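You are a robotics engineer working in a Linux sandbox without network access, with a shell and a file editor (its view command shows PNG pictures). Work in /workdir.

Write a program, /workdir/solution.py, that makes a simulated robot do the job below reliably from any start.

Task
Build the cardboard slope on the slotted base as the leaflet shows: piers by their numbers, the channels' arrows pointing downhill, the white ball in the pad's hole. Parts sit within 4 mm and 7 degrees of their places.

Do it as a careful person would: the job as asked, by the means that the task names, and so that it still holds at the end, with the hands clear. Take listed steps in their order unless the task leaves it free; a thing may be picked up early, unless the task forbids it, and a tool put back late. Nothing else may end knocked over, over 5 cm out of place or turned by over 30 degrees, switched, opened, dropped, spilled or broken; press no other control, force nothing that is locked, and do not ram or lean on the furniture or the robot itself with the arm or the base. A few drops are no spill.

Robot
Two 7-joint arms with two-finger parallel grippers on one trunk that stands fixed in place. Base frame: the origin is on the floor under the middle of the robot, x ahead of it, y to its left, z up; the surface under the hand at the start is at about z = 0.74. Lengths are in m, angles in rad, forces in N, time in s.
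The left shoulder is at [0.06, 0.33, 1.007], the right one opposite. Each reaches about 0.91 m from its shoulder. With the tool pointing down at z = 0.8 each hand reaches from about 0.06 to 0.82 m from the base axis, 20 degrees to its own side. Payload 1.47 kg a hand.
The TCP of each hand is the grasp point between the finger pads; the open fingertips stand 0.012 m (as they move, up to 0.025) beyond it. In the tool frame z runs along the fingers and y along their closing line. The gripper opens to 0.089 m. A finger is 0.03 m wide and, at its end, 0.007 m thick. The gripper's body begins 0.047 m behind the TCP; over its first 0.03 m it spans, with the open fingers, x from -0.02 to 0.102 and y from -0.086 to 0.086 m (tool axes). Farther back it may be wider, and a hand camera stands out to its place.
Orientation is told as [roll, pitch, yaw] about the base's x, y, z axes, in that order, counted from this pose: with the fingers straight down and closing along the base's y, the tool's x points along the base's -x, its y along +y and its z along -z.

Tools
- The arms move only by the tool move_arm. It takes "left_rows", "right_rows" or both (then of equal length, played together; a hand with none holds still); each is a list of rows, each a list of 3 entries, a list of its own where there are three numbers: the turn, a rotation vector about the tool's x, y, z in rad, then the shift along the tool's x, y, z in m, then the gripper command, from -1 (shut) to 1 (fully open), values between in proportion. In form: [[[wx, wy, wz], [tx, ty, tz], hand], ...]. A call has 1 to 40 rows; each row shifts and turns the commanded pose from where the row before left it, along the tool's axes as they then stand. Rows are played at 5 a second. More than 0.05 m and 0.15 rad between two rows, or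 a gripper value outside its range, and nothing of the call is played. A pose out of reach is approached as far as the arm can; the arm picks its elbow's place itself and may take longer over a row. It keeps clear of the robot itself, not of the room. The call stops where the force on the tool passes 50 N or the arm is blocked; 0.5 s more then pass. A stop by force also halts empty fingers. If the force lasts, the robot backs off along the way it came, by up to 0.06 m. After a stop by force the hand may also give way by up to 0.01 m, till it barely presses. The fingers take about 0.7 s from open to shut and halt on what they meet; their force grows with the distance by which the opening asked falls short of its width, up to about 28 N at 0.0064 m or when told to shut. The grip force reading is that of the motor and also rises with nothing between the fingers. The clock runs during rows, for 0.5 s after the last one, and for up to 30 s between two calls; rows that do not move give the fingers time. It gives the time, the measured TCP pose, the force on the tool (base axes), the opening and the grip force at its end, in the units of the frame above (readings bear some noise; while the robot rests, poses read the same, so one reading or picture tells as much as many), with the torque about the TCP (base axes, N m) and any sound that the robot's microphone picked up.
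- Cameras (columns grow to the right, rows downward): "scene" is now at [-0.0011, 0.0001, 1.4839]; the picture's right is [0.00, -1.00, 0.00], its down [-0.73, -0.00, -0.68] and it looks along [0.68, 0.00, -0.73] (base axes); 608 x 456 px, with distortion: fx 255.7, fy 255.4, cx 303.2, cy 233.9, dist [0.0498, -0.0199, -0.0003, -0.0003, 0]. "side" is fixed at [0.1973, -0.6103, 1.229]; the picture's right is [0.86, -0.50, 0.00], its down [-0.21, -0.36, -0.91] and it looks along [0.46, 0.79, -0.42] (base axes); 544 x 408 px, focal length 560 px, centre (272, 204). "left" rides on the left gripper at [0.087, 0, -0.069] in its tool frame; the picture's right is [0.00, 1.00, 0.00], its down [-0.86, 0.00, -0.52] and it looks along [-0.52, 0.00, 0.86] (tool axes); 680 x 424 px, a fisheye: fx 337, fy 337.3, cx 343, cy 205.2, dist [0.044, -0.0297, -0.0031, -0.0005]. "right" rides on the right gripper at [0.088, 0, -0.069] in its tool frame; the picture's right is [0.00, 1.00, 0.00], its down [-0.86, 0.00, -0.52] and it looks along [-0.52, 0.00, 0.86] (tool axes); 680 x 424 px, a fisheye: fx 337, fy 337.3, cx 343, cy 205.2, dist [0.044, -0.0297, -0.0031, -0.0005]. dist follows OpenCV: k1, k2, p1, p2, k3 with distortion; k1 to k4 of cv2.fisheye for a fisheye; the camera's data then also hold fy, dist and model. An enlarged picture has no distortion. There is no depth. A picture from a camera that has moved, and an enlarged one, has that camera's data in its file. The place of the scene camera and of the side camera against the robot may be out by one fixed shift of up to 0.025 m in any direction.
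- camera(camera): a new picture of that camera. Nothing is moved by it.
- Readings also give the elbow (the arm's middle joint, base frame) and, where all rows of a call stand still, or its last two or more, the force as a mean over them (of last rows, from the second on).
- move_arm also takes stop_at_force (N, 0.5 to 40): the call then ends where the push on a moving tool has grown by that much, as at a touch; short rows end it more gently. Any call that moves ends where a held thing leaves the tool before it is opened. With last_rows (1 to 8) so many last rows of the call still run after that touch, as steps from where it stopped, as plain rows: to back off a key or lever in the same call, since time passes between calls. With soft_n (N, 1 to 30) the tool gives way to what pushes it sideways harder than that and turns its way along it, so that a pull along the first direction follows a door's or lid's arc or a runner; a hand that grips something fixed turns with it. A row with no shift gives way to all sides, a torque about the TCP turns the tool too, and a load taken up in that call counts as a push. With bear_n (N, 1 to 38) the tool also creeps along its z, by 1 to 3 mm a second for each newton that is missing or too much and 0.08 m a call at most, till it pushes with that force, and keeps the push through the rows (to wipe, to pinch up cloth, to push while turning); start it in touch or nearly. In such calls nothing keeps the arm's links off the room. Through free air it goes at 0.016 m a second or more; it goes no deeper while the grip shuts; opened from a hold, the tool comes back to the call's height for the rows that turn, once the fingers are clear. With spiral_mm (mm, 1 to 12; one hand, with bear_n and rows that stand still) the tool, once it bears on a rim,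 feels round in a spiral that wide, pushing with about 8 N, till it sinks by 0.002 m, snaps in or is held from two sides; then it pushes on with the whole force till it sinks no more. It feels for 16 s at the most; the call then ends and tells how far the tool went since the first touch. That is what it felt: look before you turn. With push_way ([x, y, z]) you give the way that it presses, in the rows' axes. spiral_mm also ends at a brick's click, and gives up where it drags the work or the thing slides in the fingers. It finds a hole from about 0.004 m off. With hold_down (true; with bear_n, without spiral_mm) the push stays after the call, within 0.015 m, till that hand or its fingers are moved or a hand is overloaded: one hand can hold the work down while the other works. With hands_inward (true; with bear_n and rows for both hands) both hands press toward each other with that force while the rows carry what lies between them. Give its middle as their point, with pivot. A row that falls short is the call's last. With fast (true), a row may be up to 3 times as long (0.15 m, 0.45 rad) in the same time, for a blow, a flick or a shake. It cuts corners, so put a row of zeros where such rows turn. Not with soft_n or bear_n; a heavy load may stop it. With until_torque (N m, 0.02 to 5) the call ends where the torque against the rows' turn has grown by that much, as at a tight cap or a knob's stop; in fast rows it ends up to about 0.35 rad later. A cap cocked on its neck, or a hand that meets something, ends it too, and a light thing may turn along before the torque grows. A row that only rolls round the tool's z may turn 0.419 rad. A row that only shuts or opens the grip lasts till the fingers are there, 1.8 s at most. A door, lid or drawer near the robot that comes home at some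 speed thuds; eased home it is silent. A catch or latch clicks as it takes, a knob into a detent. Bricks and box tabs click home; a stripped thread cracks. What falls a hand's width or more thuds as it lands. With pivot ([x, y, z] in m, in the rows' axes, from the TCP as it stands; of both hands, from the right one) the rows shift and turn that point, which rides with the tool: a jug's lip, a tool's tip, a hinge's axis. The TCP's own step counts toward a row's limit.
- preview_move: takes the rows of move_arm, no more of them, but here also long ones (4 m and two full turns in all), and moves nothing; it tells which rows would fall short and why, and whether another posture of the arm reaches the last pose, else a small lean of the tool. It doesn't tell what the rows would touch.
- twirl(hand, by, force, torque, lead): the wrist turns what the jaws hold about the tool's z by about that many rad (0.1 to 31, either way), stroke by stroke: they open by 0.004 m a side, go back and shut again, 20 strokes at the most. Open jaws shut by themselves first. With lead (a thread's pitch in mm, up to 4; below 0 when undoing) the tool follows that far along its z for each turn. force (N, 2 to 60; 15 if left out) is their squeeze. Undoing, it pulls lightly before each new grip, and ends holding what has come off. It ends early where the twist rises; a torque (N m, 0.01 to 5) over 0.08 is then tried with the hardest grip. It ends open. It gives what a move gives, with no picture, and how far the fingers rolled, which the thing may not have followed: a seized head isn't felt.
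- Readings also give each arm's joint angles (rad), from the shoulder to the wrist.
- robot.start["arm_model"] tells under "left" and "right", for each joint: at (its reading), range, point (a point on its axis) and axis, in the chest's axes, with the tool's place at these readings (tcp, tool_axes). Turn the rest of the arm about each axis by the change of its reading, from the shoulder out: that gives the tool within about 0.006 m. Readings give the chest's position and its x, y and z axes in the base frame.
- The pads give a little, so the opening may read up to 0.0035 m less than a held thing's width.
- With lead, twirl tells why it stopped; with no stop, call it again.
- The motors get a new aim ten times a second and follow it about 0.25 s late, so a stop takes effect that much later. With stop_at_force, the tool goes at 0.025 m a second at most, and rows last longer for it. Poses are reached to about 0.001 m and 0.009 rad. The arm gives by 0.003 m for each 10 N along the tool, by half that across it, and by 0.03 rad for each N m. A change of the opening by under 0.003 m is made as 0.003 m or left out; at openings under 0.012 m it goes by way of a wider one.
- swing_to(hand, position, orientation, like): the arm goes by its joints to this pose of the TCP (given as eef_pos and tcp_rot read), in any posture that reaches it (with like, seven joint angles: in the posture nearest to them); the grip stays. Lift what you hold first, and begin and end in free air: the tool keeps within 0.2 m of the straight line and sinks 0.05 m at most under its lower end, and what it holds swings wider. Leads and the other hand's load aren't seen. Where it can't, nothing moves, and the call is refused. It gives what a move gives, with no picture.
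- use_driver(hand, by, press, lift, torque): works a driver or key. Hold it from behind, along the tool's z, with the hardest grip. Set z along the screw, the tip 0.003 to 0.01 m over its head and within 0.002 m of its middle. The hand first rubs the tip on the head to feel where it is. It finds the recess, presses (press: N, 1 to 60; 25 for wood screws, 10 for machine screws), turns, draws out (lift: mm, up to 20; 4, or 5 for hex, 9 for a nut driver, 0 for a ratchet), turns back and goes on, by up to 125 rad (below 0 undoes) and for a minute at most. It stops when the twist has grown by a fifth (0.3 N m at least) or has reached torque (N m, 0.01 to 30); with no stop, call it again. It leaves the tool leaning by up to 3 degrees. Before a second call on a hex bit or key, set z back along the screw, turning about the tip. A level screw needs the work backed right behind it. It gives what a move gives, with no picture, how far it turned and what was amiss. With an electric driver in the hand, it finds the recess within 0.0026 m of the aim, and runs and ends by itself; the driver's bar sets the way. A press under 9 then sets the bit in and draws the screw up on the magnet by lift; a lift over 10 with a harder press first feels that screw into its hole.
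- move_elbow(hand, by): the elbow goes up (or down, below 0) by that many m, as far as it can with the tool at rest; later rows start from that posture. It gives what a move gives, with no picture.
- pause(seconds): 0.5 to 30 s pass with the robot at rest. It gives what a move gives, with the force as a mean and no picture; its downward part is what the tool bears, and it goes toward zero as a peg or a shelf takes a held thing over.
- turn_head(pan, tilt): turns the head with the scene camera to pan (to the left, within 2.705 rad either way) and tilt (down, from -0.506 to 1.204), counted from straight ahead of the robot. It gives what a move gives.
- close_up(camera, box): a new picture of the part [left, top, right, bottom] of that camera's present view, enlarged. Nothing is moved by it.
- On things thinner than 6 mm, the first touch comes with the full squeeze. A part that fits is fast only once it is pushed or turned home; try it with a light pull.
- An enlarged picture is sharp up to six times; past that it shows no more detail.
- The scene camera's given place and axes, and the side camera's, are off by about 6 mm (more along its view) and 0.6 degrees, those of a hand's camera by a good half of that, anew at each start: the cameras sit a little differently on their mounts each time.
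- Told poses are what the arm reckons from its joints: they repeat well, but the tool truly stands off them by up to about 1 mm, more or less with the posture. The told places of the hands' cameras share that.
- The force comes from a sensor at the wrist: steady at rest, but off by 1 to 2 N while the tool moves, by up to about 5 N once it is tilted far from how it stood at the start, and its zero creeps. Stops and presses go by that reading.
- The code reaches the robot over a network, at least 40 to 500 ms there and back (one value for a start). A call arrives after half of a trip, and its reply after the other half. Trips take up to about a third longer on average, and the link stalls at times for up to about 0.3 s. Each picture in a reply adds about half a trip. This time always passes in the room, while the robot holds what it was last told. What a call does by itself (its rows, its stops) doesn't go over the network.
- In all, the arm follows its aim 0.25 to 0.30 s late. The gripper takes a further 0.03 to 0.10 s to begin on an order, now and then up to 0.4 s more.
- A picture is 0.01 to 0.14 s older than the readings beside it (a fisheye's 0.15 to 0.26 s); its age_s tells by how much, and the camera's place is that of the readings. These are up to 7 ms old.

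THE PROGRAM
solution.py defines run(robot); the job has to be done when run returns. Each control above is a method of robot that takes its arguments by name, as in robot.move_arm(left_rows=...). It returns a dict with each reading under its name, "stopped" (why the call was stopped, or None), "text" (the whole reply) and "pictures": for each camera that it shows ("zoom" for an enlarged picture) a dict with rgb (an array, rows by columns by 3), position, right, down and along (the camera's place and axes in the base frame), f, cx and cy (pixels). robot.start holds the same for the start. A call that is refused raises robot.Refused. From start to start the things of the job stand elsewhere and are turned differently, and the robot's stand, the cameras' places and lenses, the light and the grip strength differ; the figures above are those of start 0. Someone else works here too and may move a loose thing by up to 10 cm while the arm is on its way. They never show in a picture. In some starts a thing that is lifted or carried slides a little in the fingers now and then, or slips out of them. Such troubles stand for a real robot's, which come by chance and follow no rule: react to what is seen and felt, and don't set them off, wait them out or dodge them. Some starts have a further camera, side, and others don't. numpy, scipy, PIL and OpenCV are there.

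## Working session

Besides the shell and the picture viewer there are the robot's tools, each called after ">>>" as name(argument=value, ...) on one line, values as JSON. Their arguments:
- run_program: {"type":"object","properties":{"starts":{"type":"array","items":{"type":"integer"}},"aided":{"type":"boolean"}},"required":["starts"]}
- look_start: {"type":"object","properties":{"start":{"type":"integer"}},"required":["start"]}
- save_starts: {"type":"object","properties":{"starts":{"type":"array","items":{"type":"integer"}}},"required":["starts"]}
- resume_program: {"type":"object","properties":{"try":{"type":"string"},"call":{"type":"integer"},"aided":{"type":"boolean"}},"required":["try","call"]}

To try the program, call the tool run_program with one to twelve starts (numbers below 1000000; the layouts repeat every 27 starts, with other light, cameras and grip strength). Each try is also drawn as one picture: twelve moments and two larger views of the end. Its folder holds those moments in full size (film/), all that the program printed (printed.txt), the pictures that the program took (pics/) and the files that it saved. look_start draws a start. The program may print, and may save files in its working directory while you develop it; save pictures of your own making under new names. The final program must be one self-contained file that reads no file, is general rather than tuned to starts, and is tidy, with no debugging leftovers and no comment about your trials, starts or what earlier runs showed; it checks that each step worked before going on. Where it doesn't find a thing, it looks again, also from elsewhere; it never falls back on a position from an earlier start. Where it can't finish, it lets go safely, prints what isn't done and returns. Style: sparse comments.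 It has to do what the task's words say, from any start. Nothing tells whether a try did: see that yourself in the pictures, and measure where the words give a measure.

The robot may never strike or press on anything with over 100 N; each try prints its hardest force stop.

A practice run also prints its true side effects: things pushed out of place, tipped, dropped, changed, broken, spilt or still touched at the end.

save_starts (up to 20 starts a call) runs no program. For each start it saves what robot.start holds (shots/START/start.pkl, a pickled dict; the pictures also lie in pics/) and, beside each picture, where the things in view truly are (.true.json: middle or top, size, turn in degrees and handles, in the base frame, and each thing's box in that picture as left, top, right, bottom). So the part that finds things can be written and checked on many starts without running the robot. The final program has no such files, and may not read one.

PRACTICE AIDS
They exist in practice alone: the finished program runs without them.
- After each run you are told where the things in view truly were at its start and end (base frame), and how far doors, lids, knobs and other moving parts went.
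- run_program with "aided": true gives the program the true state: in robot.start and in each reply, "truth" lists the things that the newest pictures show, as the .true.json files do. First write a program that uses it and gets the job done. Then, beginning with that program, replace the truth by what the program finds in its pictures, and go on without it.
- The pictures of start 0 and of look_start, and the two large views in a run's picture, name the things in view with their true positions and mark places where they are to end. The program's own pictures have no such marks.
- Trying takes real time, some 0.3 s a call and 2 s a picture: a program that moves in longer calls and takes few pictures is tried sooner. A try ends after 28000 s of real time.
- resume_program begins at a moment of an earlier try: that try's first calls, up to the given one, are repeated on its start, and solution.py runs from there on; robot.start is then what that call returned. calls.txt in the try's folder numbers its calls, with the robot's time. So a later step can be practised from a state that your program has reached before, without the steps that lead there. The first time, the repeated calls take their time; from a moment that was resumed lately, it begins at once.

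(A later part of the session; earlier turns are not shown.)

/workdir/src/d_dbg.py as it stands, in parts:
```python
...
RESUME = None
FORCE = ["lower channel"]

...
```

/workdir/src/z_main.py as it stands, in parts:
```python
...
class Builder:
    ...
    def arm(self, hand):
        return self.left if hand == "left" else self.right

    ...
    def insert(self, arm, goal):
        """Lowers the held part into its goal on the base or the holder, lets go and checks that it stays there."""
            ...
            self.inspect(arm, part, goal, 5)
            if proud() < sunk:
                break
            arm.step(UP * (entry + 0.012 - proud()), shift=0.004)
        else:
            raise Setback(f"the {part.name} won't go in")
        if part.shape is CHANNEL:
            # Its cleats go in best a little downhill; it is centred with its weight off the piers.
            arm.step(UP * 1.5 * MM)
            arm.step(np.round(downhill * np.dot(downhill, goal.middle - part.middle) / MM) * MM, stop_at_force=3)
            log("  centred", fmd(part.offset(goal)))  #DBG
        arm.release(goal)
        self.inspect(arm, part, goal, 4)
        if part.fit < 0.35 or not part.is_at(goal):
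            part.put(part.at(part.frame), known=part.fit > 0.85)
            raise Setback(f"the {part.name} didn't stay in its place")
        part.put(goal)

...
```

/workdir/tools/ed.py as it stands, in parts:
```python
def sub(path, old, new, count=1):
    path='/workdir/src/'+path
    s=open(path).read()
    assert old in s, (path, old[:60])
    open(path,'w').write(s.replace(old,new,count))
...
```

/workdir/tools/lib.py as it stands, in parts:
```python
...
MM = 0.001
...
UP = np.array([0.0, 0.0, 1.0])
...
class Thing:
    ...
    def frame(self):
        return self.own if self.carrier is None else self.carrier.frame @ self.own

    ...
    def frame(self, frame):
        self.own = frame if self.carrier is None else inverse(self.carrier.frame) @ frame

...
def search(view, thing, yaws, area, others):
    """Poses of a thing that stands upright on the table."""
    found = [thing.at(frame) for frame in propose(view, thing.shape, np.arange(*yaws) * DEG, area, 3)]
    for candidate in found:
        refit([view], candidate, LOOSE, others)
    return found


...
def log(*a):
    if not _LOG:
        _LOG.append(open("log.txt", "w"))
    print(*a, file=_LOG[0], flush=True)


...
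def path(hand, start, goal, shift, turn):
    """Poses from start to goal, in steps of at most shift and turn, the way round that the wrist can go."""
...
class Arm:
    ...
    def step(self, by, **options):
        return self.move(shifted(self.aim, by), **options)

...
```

>>> run_program(starts=[106,100,109,98], aided=true)

```text
start 106: the program ran to its end; ended at 536 s after 333 calls; force stops 0; side effects: none; picture: runs/046_start106/film.png
truly, at the start (base frame, m): card pier middle [0.672, 0.272, 0.798], turned -81.0 degrees; card pier middle [0.654, 0.39, 0.79], turned -81.0 degrees; card pier middle [0.678, 0.232, 0.776], turned -81.0 degrees; card pier middle [0.66, 0.351, 0.769], turned -81.0 degrees; card backstop middle [0.666, 0.311, 0.776], turned -81.0 degrees; card channel middle [0.626, 0.038, 0.749], turned 89.0 degrees; card channel middle [0.684, 0.067, 0.749], turned -85.0 degrees; target pad middle [0.612, -0.175, 0.748], turned -6.0 degrees; white ball middle [0.784, -0.104, 0.749], turned -8.0 degrees; metal spacer middle [0.576, -0.298, 0.76], turned -90.0 degrees; orange ball middle [0.532, -0.322, 0.755], turned 90.0 degrees; metal spacer middle [0.624, -0.298, 0.76], turned -90.0 degrees; metal spacer middle [0.576, -0.346, 0.76], turned -90.0 degrees; orange ball middle [0.532, -0.37, 0.755], turned 90.0 degrees; metal spacer middle [0.624, -0.346, 0.76], turned -90.0 degrees; ball rest middle [0.724, -0.165, 0.745], turned -90.0 degrees
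truly, at the end (base frame, m): card pier middle [0.559, 0.3, 0.798], turned -90.0 degrees; card pier middle [0.559, 0.189, 0.79], turned -90.0 degrees; card pier middle [0.559, 0.14, 0.776], turned -90.0 degrees; card pier middle [0.559, 0.03, 0.769], turned -90.0 degrees; card backstop middle [0.559, -0.055, 0.776], turned -90.0 degrees; card channel middle [0.559, 0.243, 0.836], turned -90.0 degrees; card channel middle [0.559, 0.084, 0.793], turned -90.0 degrees; target pad middle [0.559, -0.018, 0.766], turned 0.0 degrees; white ball middle [0.559, -0.018, 0.781], turned -108.0 degrees; metal spacer middle [0.576, -0.298, 0.76], turned -90.0 degrees; metal spacer middle [0.624, -0.298, 0.76], turned -90.0 degrees; orange ball middle [0.532, -0.322, 0.755], turned 90.0 degrees; metal spacer middle [0.576, -0.346, 0.76], turned -90.0 degrees; metal spacer middle [0.624, -0.346, 0.76], turned -90.0 degrees; orange ball middle [0.532, -0.37, 0.755], turned 90.0 degrees; metal spacer middle [0.576, -0.394, 0.76], turned -90.0 degrees
The slope is built.

start 100: the program ran to its end; ended at 814 s after 457 calls; force stops 0; side effects: none; picture: runs/046_start100/film.png
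truly, at the start (base frame, m): card pier middle [0.682, 0.163, 0.798], turned -95.0 degrees; card pier middle [0.692, 0.282, 0.79], turned -95.0 degrees; card pier middle [0.679, 0.123, 0.776], turned -95.0 degrees; card pier middle [0.689, 0.242, 0.769], turned -95.0 degrees; card backstop middle [0.685, 0.202, 0.776], turned -95.0 degrees; card channel middle [0.616, -0.043, 0.749], turned 82.0 degrees; card channel middle [0.7, -0.024, 0.749], turned -98.0 degrees; target pad middle [0.481, -0.212, 0.748], turned -25.0 degrees; white ball middle [0.806, -0.104, 0.749], turned -100.0 degrees; pier holder middle [0.685, 0.202, 0.749], turned -95.0 degrees; metal spacer middle [0.576, -0.298, 0.76], turned -90.0 degrees; orange ball middle [0.532, -0.322, 0.755], turned 90.0 degrees; metal spacer middle [0.624, -0.298, 0.76], turned -90.0 degrees; metal spacer middle [0.576, -0.346, 0.76], turned -90.0 degrees; orange ball middle [0.532, -0.37, 0.755], turned 90.0 degrees; metal spacer middle [0.624, -0.346, 0.76], turned -90.0 degrees
truly, at the end (base frame, m): card pier middle [0.559, 0.3, 0.798], turned -90.0 degrees; card pier middle [0.559, 0.19, 0.79], turned -90.0 degrees; card pier middle [0.558, 0.14, 0.776], turned -90.0 degrees; card pier middle [0.558, 0.03, 0.769], turned -90.0 degrees; card backstop middle [0.559, -0.055, 0.776], turned -90.0 degrees; card channel middle [0.559, 0.244, 0.836], turned -90.0 degrees; card channel middle [0.558, 0.084, 0.793], turned -90.0 degrees; target pad middle [0.558, -0.017, 0.766], turned 0.0 degrees; white ball middle [0.558, -0.017, 0.781], turned 180.0 degrees; metal spacer middle [0.576, -0.298, 0.76], turned -90.0 degrees; metal spacer middle [0.624, -0.298, 0.76], turned -90.0 degrees; orange ball middle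 [0.532, -0.322, 0.755], turned 90.0 degrees; metal spacer middle [0.576, -0.346, 0.76], turned -90.0 degrees; metal spacer middle [0.624, -0.346, 0.76], turned -90.0 degrees; orange ball middle [0.532, -0.37, 0.755], turned 90.0 degrees; metal spacer middle [0.576, -0.394, 0.76], turned -90.0 degrees
Trying again: the pier 2 slipped from the fingers
solution.py:1948: UserWarning: Gimbal lock detected. Setting third angle to zero since it is not possible to uniquely determine all angles.
  self.transfer(plan, failed)
Trying again: the upper channel slipped from the fingers
Trying again: the lower channel didn't stay in its place
The slope is built.

start 109: the program ran to its end; ended at 571 s after 337 calls; force stops 0; side effects: none; picture: runs/046_start109/film.png
truly, at the start (base frame, m): card pier middle [0.658, 0.25, 0.798], turned -96.0 degrees; card pier middle [0.67, 0.37, 0.79], turned -96.0 degrees; card pier middle [0.654, 0.211, 0.776], turned -96.0 degrees; card pier middle [0.666, 0.33, 0.769], turned -96.0 degrees; card backstop middle [0.662, 0.29, 0.776], turned -96.0 degrees; card channel middle [0.665, -0.02, 0.749], turned -84.0 degrees; card channel middle [0.735, 0.077, 0.749], turned -92.0 degrees; target pad middle [0.61, -0.171, 0.748], turned -87.0 degrees; white ball middle [0.775, -0.129, 0.749], turned 150.0 degrees; pier holder middle [0.662, 0.29, 0.749], turned -96.0 degrees; metal spacer middle [0.576, -0.298, 0.76], turned -90.0 degrees; orange ball middle [0.532, -0.322, 0.755], turned 90.0 degrees; metal spacer middle [0.624, -0.298, 0.76], turned -90.0 degrees; metal spacer middle [0.576, -0.346, 0.76], turned -90.0 degrees; orange ball middle [0.532, -0.37, 0.755], turned 90.0 degrees; metal spacer middle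 [0.624, -0.346, 0.76], turned -90.0 degrees
truly, at the end (base frame, m): card pier middle [0.559, 0.3, 0.798], turned -90.0 degrees; card pier middle [0.559, 0.19, 0.79], turned -90.0 degrees; card pier middle [0.559, 0.14, 0.776], turned -90.0 degrees; card pier middle [0.559, 0.03, 0.769], turned -90.0 degrees; card backstop middle [0.559, -0.055, 0.776], turned -90.0 degrees; card channel middle [0.558, 0.084, 0.793], turned -90.0 degrees; card channel middle [0.558, 0.243, 0.836], turned -90.0 degrees; target pad middle [0.559, -0.018, 0.766], turned -90.0 degrees; white ball middle [0.559, -0.018, 0.781], turned 70.0 degrees; metal spacer middle [0.576, -0.298, 0.76], turned -90.0 degrees; metal spacer middle [0.624, -0.298, 0.76], turned -90.0 degrees; orange ball middle [0.532, -0.322, 0.755], turned 90.0 degrees; metal spacer middle [0.576, -0.346, 0.76], turned -90.0 degrees; metal spacer middle [0.624, -0.346, 0.76], turned -90.0 degrees; orange ball middle [0.532, -0.37, 0.755], turned 90.0 degrees; metal spacer middle [0.576, -0.394, 0.76], turned -90.0 degrees
Trying again: the pad isn't where it was
The slope is built.

start 98: the program ran to its end; ended at 569 s after 332 calls; force stops 0; side effects: none; picture: runs/046_start98/film.png
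truly, at the start (base frame, m): card pier middle [0.692, 0.19, 0.798], turned -104.0 degrees; card pier middle [0.722, 0.306, 0.79], turned -104.0 degrees; card pier middle [0.682, 0.151, 0.776], turned -104.0 degrees; card pier middle [0.712, 0.268, 0.769], turned -104.0 degrees; card backstop middle [0.702, 0.229, 0.776], turned -104.0 degrees; card channel middle [0.656, -0.027, 0.749], turned 93.0 degrees; card channel middle [0.724, -0.032, 0.749], turned 89.0 degrees; target pad middle [0.535, -0.254, 0.748], turned -76.0 degrees; white ball middle [0.713, -0.167, 0.749], turned 82.0 degrees; pier holder middle [0.702, 0.229, 0.749], turned -104.0 degrees
truly, at the end (base frame, m): card pier middle [0.559, 0.2, 0.798], turned -90.0 degrees; card pier middle [0.559, 0.09, 0.79], turned -90.0 degrees; card pier middle [0.559, 0.04, 0.776], turned -90.0 degrees; card pier middle [0.559, -0.07, 0.769], turned -90.0 degrees; card backstop middle [0.559, -0.155, 0.776], turned -90.0 degrees; card channel middle [0.56, 0.145, 0.836], turned -90.0 degrees; card channel middle [0.559, -0.016, 0.793], turned -90.0 degrees; target pad middle [0.558, -0.119, 0.766], turned -90.0 degrees; white ball middle [0.558, -0.119, 0.781], turned 92.0 degrees; metal spacer middle [0.576, -0.398, 0.76], turned -90.0 degrees; metal spacer middle [0.624, -0.398, 0.76], turned -90.0 degrees; orange ball middle [0.532, -0.422, 0.755], turned 90.0 degrees; metal spacer middle [0.576, -0.446, 0.76], turned -90.0 degrees; metal spacer middle [0.624, -0.446, 0.76], turned -90.0 degrees; orange ball middle [0.532, -0.47, 0.755], turned 90.0 degrees; metal spacer middle [0.576, -0.494, 0.76], turned -90.0 degrees
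Trying again: the upper channel isn't where it was
The slope is built.
```

```bash
cd /workdir; for s in 106 100 109 98; do echo "--- $s"; sed -n '/NOTE forced/,$p' runs/046_start$s/log.txt | grep "==\|SETBACK\|NOTE\|FIND\|centred\|review.*channel" | cut -c1-170; done; grep -n -B22 -A3 "SETBACK lower" runs/046_start100/log.txt | cut -c1-190
```

```text
--- 106
NOTE forced lower channel
NOTE review lower channel 0.97 [0.8 1.  0.3] [ 1.5 -0.1  0.2] top 1.1 vs truth [ 1.1 -0.4  0.5]
  review upper channel 0.98 [1.  0.5 0.9] [ 0.2 -0.1  0.2] top 1.4 vs truth [2.6 0.3 1.1]
== upper channel left cost 15.1 grip [ 0.   0.  29.7] [180.   0. 180.] open 42 to table [451.1 230.5 740. ] [  0.   0. -90.]
== lower channel right cost 0.1 grip [ 0.   0.  29.7] [180.   0.  -0.] open 42 to base [560.2  85.8 783.9] [ -0.    8.3 -90.4]
  centred [-0.1  0.6 -0.2] [ 0.  -0.1  0.3]
  review lower channel 0.97 [0.9 0.4 0.2] [ 1.7 -0.1  0.4] top 0.9 vs truth [ 0.3 -0.4  0. ]
== upper channel left cost 0.0 grip [ 0.   0.  29.7] [180.   0. 180.] open 42 to base [559.3 245.8 826.5] [  0.    8.3 -90.1]
  centred [-0.6 -0.3  0.5] [ 0.4 -0.3 -0.1]
  review lower channel 0.97 [0.9 0.5 0.3] [ 1.5 -0.1  0.4] top 0.9 vs truth [ 0.2 -0.7 -0.5]
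  review upper channel 0.97 [0.8 0.1 0.8] [ 0.2 -0.2 -0.1] top 1.1 vs truth [-0.3  0.3  0.1]
--- 100
NOTE forced lower channel
NOTE review lower channel 0.98 [-0.5 -0.6  0.2] [ 1.4 -0.2 -0.3] top 1.0 vs truth [-0.8  0.6  0.2]
  review upper channel 0.99 [ 0.4 -0.1  0.8] [-0.1 -0.1 -0.1] top 0.9 vs truth [-2.1  1.7  0.5]
== upper channel left cost 15.1 grip [ 0.   0.  29.7] [180.   0. 180.] open 42 to table [447.1 230.9 740. ] [  0.   0. -90.]
== lower channel left cost 0.1 grip [ 0.   0.  29.7] [180.   0. 180.] open 42 to base [557.8  87.5 783.5] [  0.    8.3 -89.7]
  centred [0.2 0.5 0.5] [ 0.6 -0.2 -0.3]
NOTE tilt 61 2 559 139 776
NOTE tilt 45 3 559 29 769
SETBACK lower channel the lower channel didn't stay in its place
== lower channel left cost 0.1 grip [ 0.   0.  29.7] [180.   0.  -0.] open 42 to base [559.4  85.5 783.7] [  0.    8.3 -90.6]
NOTE tilt 45 0 559 30 769
  centred [ 0.5 -0.4  1.4] [-0.2 -0.1  0.1]
NOTE tilt 61 0 558 140 776
  review lower channel 0.98 [ 1.4 -0.7  0.2] [ 1.7 -0.1  0.1] top 1.7 vs truth [-0.1  0.   0.3]
== upper channel left cost 0.1 grip [ 0.   0.  29.7] [180.   0. 180.] open 42 to base [559.6 246.8 826.8] [  0.    8.3 -90.4]
  centred [-0.5  0.1  2. ] [-0.3 -0.2 -0.1]
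  review lower channel 0.99 [ 1.2 -0.6  0.2] [ 1.4 -0.3  0. ] top 1.4 vs truth [-0.1 -1.8  0.5]
  review upper channel 0.99 [-0.1  0.1  0.6] [ 0.2 -0.2 -0. ] top 0.6 vs truth [ 0.9 -0.7  1. ]
--- 109
NOTE forced lower channel
NOTE review lower channel 0.97 [1.6 0.3 0.3] [ 1.5 -0.1 -0.2] top 1.7 vs truth [1.2 0.7 0. ]
  review upper channel 0.98 [-0.6 -0.   0.9] [ 0.2 -0.1 -0.2] top 1.1 vs truth [1.1 0.9 0.9]
== upper channel left cost 15.1 grip [ 0.   0.  29.7] [180.   0.  -0.] open 42 to table [450.1 230.8 740. ] [  0.   0. -90.]
== lower channel left cost 0.1 grip [ 0.   0.  29.7] [180.   0.  -0.] open 42 to base [559.9  86.8 783.5] [  0.    8.3 -90.1]
  centred [-0.2 -0.4  1. ] [-0.3  0.3  0.1]
  review lower channel 0.98 [ 1.2 -0.6  0.3] [ 1.6 -0.2 -0. ] top 1.5 vs truth [-0.2 -0.4  0.4]
== upper channel left cost 0.0 grip [ 0.   0.  29.7] [180.   0. 180.] open 42 to base [557.8 246.2 826.9] [  0.    8.3 -89.8]
  centred [ 0.  -0.6  2. ] [ 0.1 -0.2 -0.2]
  review lower channel 0.97 [ 1.3 -0.6  0.3] [ 1.6 -0.2 -0. ] top 1.5 vs truth [ 0.1 -1.2  0.8]
  review upper channel 0.97 [ 0.9 -0.4  0.7] [ 0.  -0.2 -0. ] top 1.2 vs truth [0.  0.1 1.3]
--- 98
NOTE forced lower channel
NOTE review lower channel 0.97 [ 1.2 -0.4  0.3] [ 1.8 -0.2 -0.1] top 1.4 vs truth [-1.7 -0.   0.5]
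  review upper channel 0.99 [-0.5 -0.6  0.7] [ 0.7 -0.1  0. ] top 1.1 vs truth [-2.4  1.6  1.2]
== upper channel right cost 15.1 grip [ 0.   0.  29.7] [180.   0. 180.] open 42 to table [447.5  30.2 740. ] [  0.   0. -90.]
== lower channel left cost 0.1 grip [ 0.   0.  29.7] [180.   0. 180.] open 42 to base [557.7 -13.4 784. ] [  0.    8.3 -89.8]
  centred [ 0.3 -0.1  2.3] [-0.2 -0.3  0.3]
  review lower channel 0.98 [1.  0.  0.3] [ 1.9 -0.2 -0. ] top 1.1 vs truth [ 1.2 -0.5  1.8]
== upper channel right cost 0.0 grip [ 0.   0.  29.7] [180.   0.  -0.] open 42 to base [561.2 145.9 828.2] [ -0.    8.3 -90.4]
  centred [-0.3  0.5  1.9] [0.2 0.1 0.1]
  review lower channel 0.95 [0.9 0.1 0.3] [ 1.5 -0.3 -0.1] top 0.9 vs truth [ 0.3 -0.  -0.1]
  review upper channel 0.99 [-0.8  1.   0.6] [ 0.7 -0.2  0.2] top 1.4 vs truth [-0.5  0.6  0.5]
584-  at grip [ 0.1 -0.7  0.2] [-0.2  0.1 -0. ]
585-    #382 704s l [558.4  82.5 813.7] y-90.8 l[ 7.9 -1.4] w30.0/17 F[ 1.1 -0.9  1. ] e0.23 J[ 0.6  0.5 -0.1  1.8 -0.1  0.9  2.1]  
586-    #383 706s l [558.4  82.3 832.2] y-90.8 l[ 7.9 -1.4] w30.0/14 F[ 0.8 -0.9  0.9] e0.23 J[ 0.6  0.5 -0.1  1.8 -0.1  0.9  2.1]  
587-    #384 708s l [556.4  82.3 839.5] y-89.9 l[ 8.1 -0.2] w30.0/17 F[ 0.9 -0.8  0.9] e0.23 J[ 0.6  0.5 -0.1  1.8 -0.1  1.   2.1]  
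588-    #385 view 130 left
589-  inspect lower channel base 0.99 [-0.4  1.3 -0.1] [0. 0. 0.] part 0.96 [ 0.2  1.5 -0.8] [ 0.1  0.2 -0.3] dev [-3.9 -2.  25.7] [ 0.2 -0.1  0.1] vs truth [ 0.9 -0.1  0.9]
590-    #386 710s l [556.7  80.7 827.8] y-90.4 l[ 8.1 -0.2] w30.0/16 F[ 0.9 -1.   1. ] e0.23 J[ 0.6  0.5 -0.1  1.8 -0.1  0.9  2.1] {'stop_at_force': 5} 
591-    #387 view 131 left
592-  inspect lower channel base 1.00 [0.1 1.1 0.9] [ 0.  0. -0.] part 0.94 [-0.1  0.1  0.8] [0.3 0.  0. ] dev [-1.1 -1.4 14.2] [ 0.5  0.  -0.3] vs truth [ 1.3 -0.6  1. ]
593-    #388 712s l [558.   80.9 827. ] y-90.4 l[ 8.1 -0.2] w30.0/17 F[ 0.7 -0.6  1.1] e0.23 J[ 0.6  0.5 -0.1  1.8 -0.1  0.9  2.1]  
594-  ready [-1.2 -0.1 13.3] [ 0.5  0.  -0.3]
595-    #389 716s l [558.6  80.4 813.9] y-90.4 l[ 7.9 -0.3] w30.0/17 F[ 0.2 -1.   4. ] e0.23 J[ 0.6  0.5 -0.1  1.8 -0.1  0.9  2.1] {'stop_at_force': 4} 
596-  down [1.2 0.5 0.5] [ 0.6 -0.2 -0.3]
597-    #390 717s l [558.6  80.9 814. ] y-90.4 l[ 7.9 -0.3] w30.0/17 F[ 0.6 -1.4  3.1] e0.23 J[ 0.6  0.5 -0.1  1.8 -0.1  0.9  2.1]  
598-    #391 718s l [558.6  81.4 814.1] y-90.4 l[ 7.9 -0.3] w30.0/16 F[ 0.8 -1.4  3.1] e0.23 J[ 0.6  0.5 -0.1  1.8 -0.1  0.9  2.1] {'stop_at_force': 3} 
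599-  centred [0.2 0.5 0.5] [ 0.6 -0.2 -0.3]
600-    #392 719s l [558.5  81.7 813. ] y-90.4 l[ 7.9 -0.2] w39.6/0 F[ 1.3 -0.7  0.8] e0.23 J[ 0.6  0.5 -0.1  1.8 -0.1  0.9  2.1]  
601-    #393 721s l [558.3  81.6 848.6] y-90.4 l[ 7.9 -0.3] w39.6/0 F[ 1.  -0.7  0.9] e0.24 J[ 0.6  0.5 -0.1  1.8 -0.1  1.   2.1]  
602-NOTE tilt 61 2 559 139 776
603-NOTE tilt 45 3 559 29 769
604-    #394 view 132 left
605-  inspect lower channel base 1.00 [0.2 0.9 0.2] [ 0.   0.  -0.2] part 0.97 [3.1 0.6 0.3] [ 0.7 -0.4 -0.2] dev [3.  0.5 0.3] [ 0.7 -0.4 -0.2] vs truth [ 0.8  0.1 -0. ]
606:SETBACK lower channel the lower channel didn't stay in its place
607-    #395 723s l [558.4  82.4 891. ] y-90.4 l[ 7.9 -0.3] w39.6/0 F[ 0.7 -0.6  0.3] e0.24 J[ 0.6  0.4 -0.1  1.7 -0.1  1.1  2.1]  
608-    #396 726s l [ 439.8  339.8 1048.7] y-90.1 l[-15.   -0.1] w88.8/0 F[ 0.9 -0.8  0.3] e0.36 J[ 0.3 -0.3 -0.4  2.1  0.1  1.3  1.4]  
609-    #397 727s r [ 549.  -249.4 1049.5] y89.9 l[14.9  0.1] w88.8/0 F[0.2 0.  0.3] e-0.33 J[-0.1  0.   0.1  1.8  0.3  1.3  1.6]  
```

```bash
cd /workdir; python - <<'E'
import re,glob,numpy as np
def P(l):
    m=re.search(r's [lr] \[([^\]]*)\].* F\[([^\]]*)\]',l)
    return np.array(m.group(1).split(),float),np.array(m.group(2).split(),float)
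rows=[]
for d in sorted(glob.glob('/workdir/runs/04[56]_*')):
    L=[l for l in open(d+'/log.txt') if not l.startswith('NOTE') and 'TEXT' not in l]
    name=''
    for i,l in enumerate(L):
        if l.startswith('=='): name=l[3:8]
        if l.startswith('  centred'):
            try:
                (pd,fd),(pu,fu),(pc,fc),(pr,fr)=[P(L[i+k]) for k in (-4,-2,-1,1)]
            except Exception as e: continue
            c=np.array(re.search(r'\[([^\]]*)\]',l).group(1).split(),float)
            a=next(x for x in L[i:] if 'inspect' in x)
            a=np.array(re.search(r'dev \[([^\]]*)\]',a).group(1).split(),float)
            rows.append((a[0],d[-12:],name,'stopped' in L[i-4],'load %.1f'%(fc[2]-fr[2]),'uphill step %.1f'%(pc[1]-pd[1]),'rise %.1f'%(pc[2]-pd[2]),'centred %.1f'%c[0]))
for r in sorted(rows): print(*r)
E
```

```text
-1.1 046_start109 lower True load 0.0 uphill step -0.1 rise 0.9 centred 0.2
-1.0 /045_start98 lower True load 0.1 uphill step -0.1 rise 1.1 centred 0.1
-1.0 045_start103 lower True load 0.1 uphill step 0.3 rise 0.9 centred -0.2
-0.8 045_start109 upper True load 0.0 uphill step 1.0 rise 0.9 centred -0.6
-0.7 045_start108 upper True load 0.1 uphill step 1.0 rise 1.0 centred -0.3
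-0.7 046_start109 upper True load 0.1 uphill step 0.0 rise 1.2 centred -0.3
-0.6 045_start107 upper True load -0.1 uphill step 2.3 rise 1.1 centred -0.4
-0.6 046_start100 lower True load -0.1 uphill step 1.0 rise 0.9 centred -0.3
-0.5 045_start109 lower True load -0.2 uphill step 0.0 rise 1.1 centred -0.4
-0.3 /045_start98 upper True load 0.0 uphill step 0.0 rise 1.1 centred -0.4
-0.3 /046_start98 upper True load 0.0 uphill step 0.0 rise 1.1 centred -0.3
-0.3 046_start100 upper True load -0.1 uphill step -0.2 rise 1.0 centred -0.5
-0.2 /045_start99 lower True load 0.1 uphill step -0.4 rise 0.9 centred -0.1
-0.2 046_start106 lower False load 2.8 uphill step 0.0 rise -0.1 centred -0.1
-0.2 046_start109 lower True load 0.0 uphill step 0.4 rise 0.9 centred -0.2
-0.1 045_start110 upper True load 0.0 uphill step 0.1 rise 1.0 centred 0.2
0.0 /046_start98 upper False load 2.3 uphill step 1.3 rise -0.2 centred -0.8
-0.0 045_start110 lower True load 0.1 uphill step -0.1 rise 1.0 centred -0.0
0.1 045_start101 lower True load -0.2 uphill step 1.2 rise 0.7 centred 0.1
0.1 045_start104 upper True load 0.0 uphill step -0.1 rise 1.2 centred 0.3
0.1 045_start106 upper False load 3.1 uphill step -0.3 rise 0.0 centred 0.1
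0.1 045_start107 lower False load 2.1 uphill step -0.1 rise 0.0 centred 0.2
0.1 046_start106 lower True load -0.1 uphill step -1.3 rise 1.0 centred 0.2
0.2 045_start101 upper True load -0.1 uphill step 0.9 rise 0.8 centred -0.5
0.2 045_start102 lower True load -0.1 uphill step 0.0 rise 1.0 centred -0.1
0.2 045_start103 upper False load 2.7 uphill step 0.0 rise 0.1 centred 0.2
0.2 046_start100 upper True load 0.1 uphill step 0.0 rise 0.8 centred -0.0
0.2 046_start106 upper False load 1.8 uphill step 0.8 rise 0.1 centred -0.6
0.3 /046_start98 lower True load -0.2 uphill step 1.0 rise 0.9 centred 0.3
0.3 045_start104 lower True load -0.1 uphill step 1.3 rise 1.2 centred 0.2
0.3 045_start108 lower False load 2.7 uphill step -0.2 rise -0.1 centred 0.1
0.3 046_start106 upper True load 0.1 uphill step 0.1 rise 1.1 centred 0.4
0.3 046_start109 upper True load -0.1 uphill step 0.2 rise 1.4 centred 0.0
0.4 045_start100 lower True load -0.1 uphill step 0.9 rise 1.6 centred 0.2
0.5 045_start100 upper False load 0.5 uphill step 0.1 rise -0.3 centred -0.6
0.6 /045_start99 upper False load 2.6 uphill step 0.5 rise 0.1 centred 1.3
0.7 045_start102 upper True load 0.0 uphill step -0.8 rise 0.8 centred 0.3
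0.7 046_start100 lower True load -0.1 uphill step -0.5 rise 1.1 centred 0.5
0.8 045_start106 lower True load 0.1 uphill step 0.2 rise 0.9 centred -0.3
1.2 /046_start98 lower True load 0.0 uphill step 0.3 rise 0.8 centred -0.3
2.3 045_start106 lower False load 0.6 uphill step 1.8 rise 0.3 centred 0.0
3.0 046_start100 lower False load 2.3 uphill step 1.0 rise 0.2 centred 0.2
3.5 045_start109 upper False load 2.0 uphill step 2.0 rise 0.3 centred -0.5
```

```bash
cd /workdir; python - <<'E'
import sys; sys.path.insert(0,'tools')
from ed import sub
sub('z_main.py','''            arm.step(UP * 1.5 * MM)
''','''            arm.step(UP * (arm.frame[2, 3] - arm.aim[2, 3] + 1.5 * MM))
''')
sub('d_dbg.py','FORCE = ["lower channel"]','FORCE = []')
E
python tools/build.py
```

```text
(no output)
```

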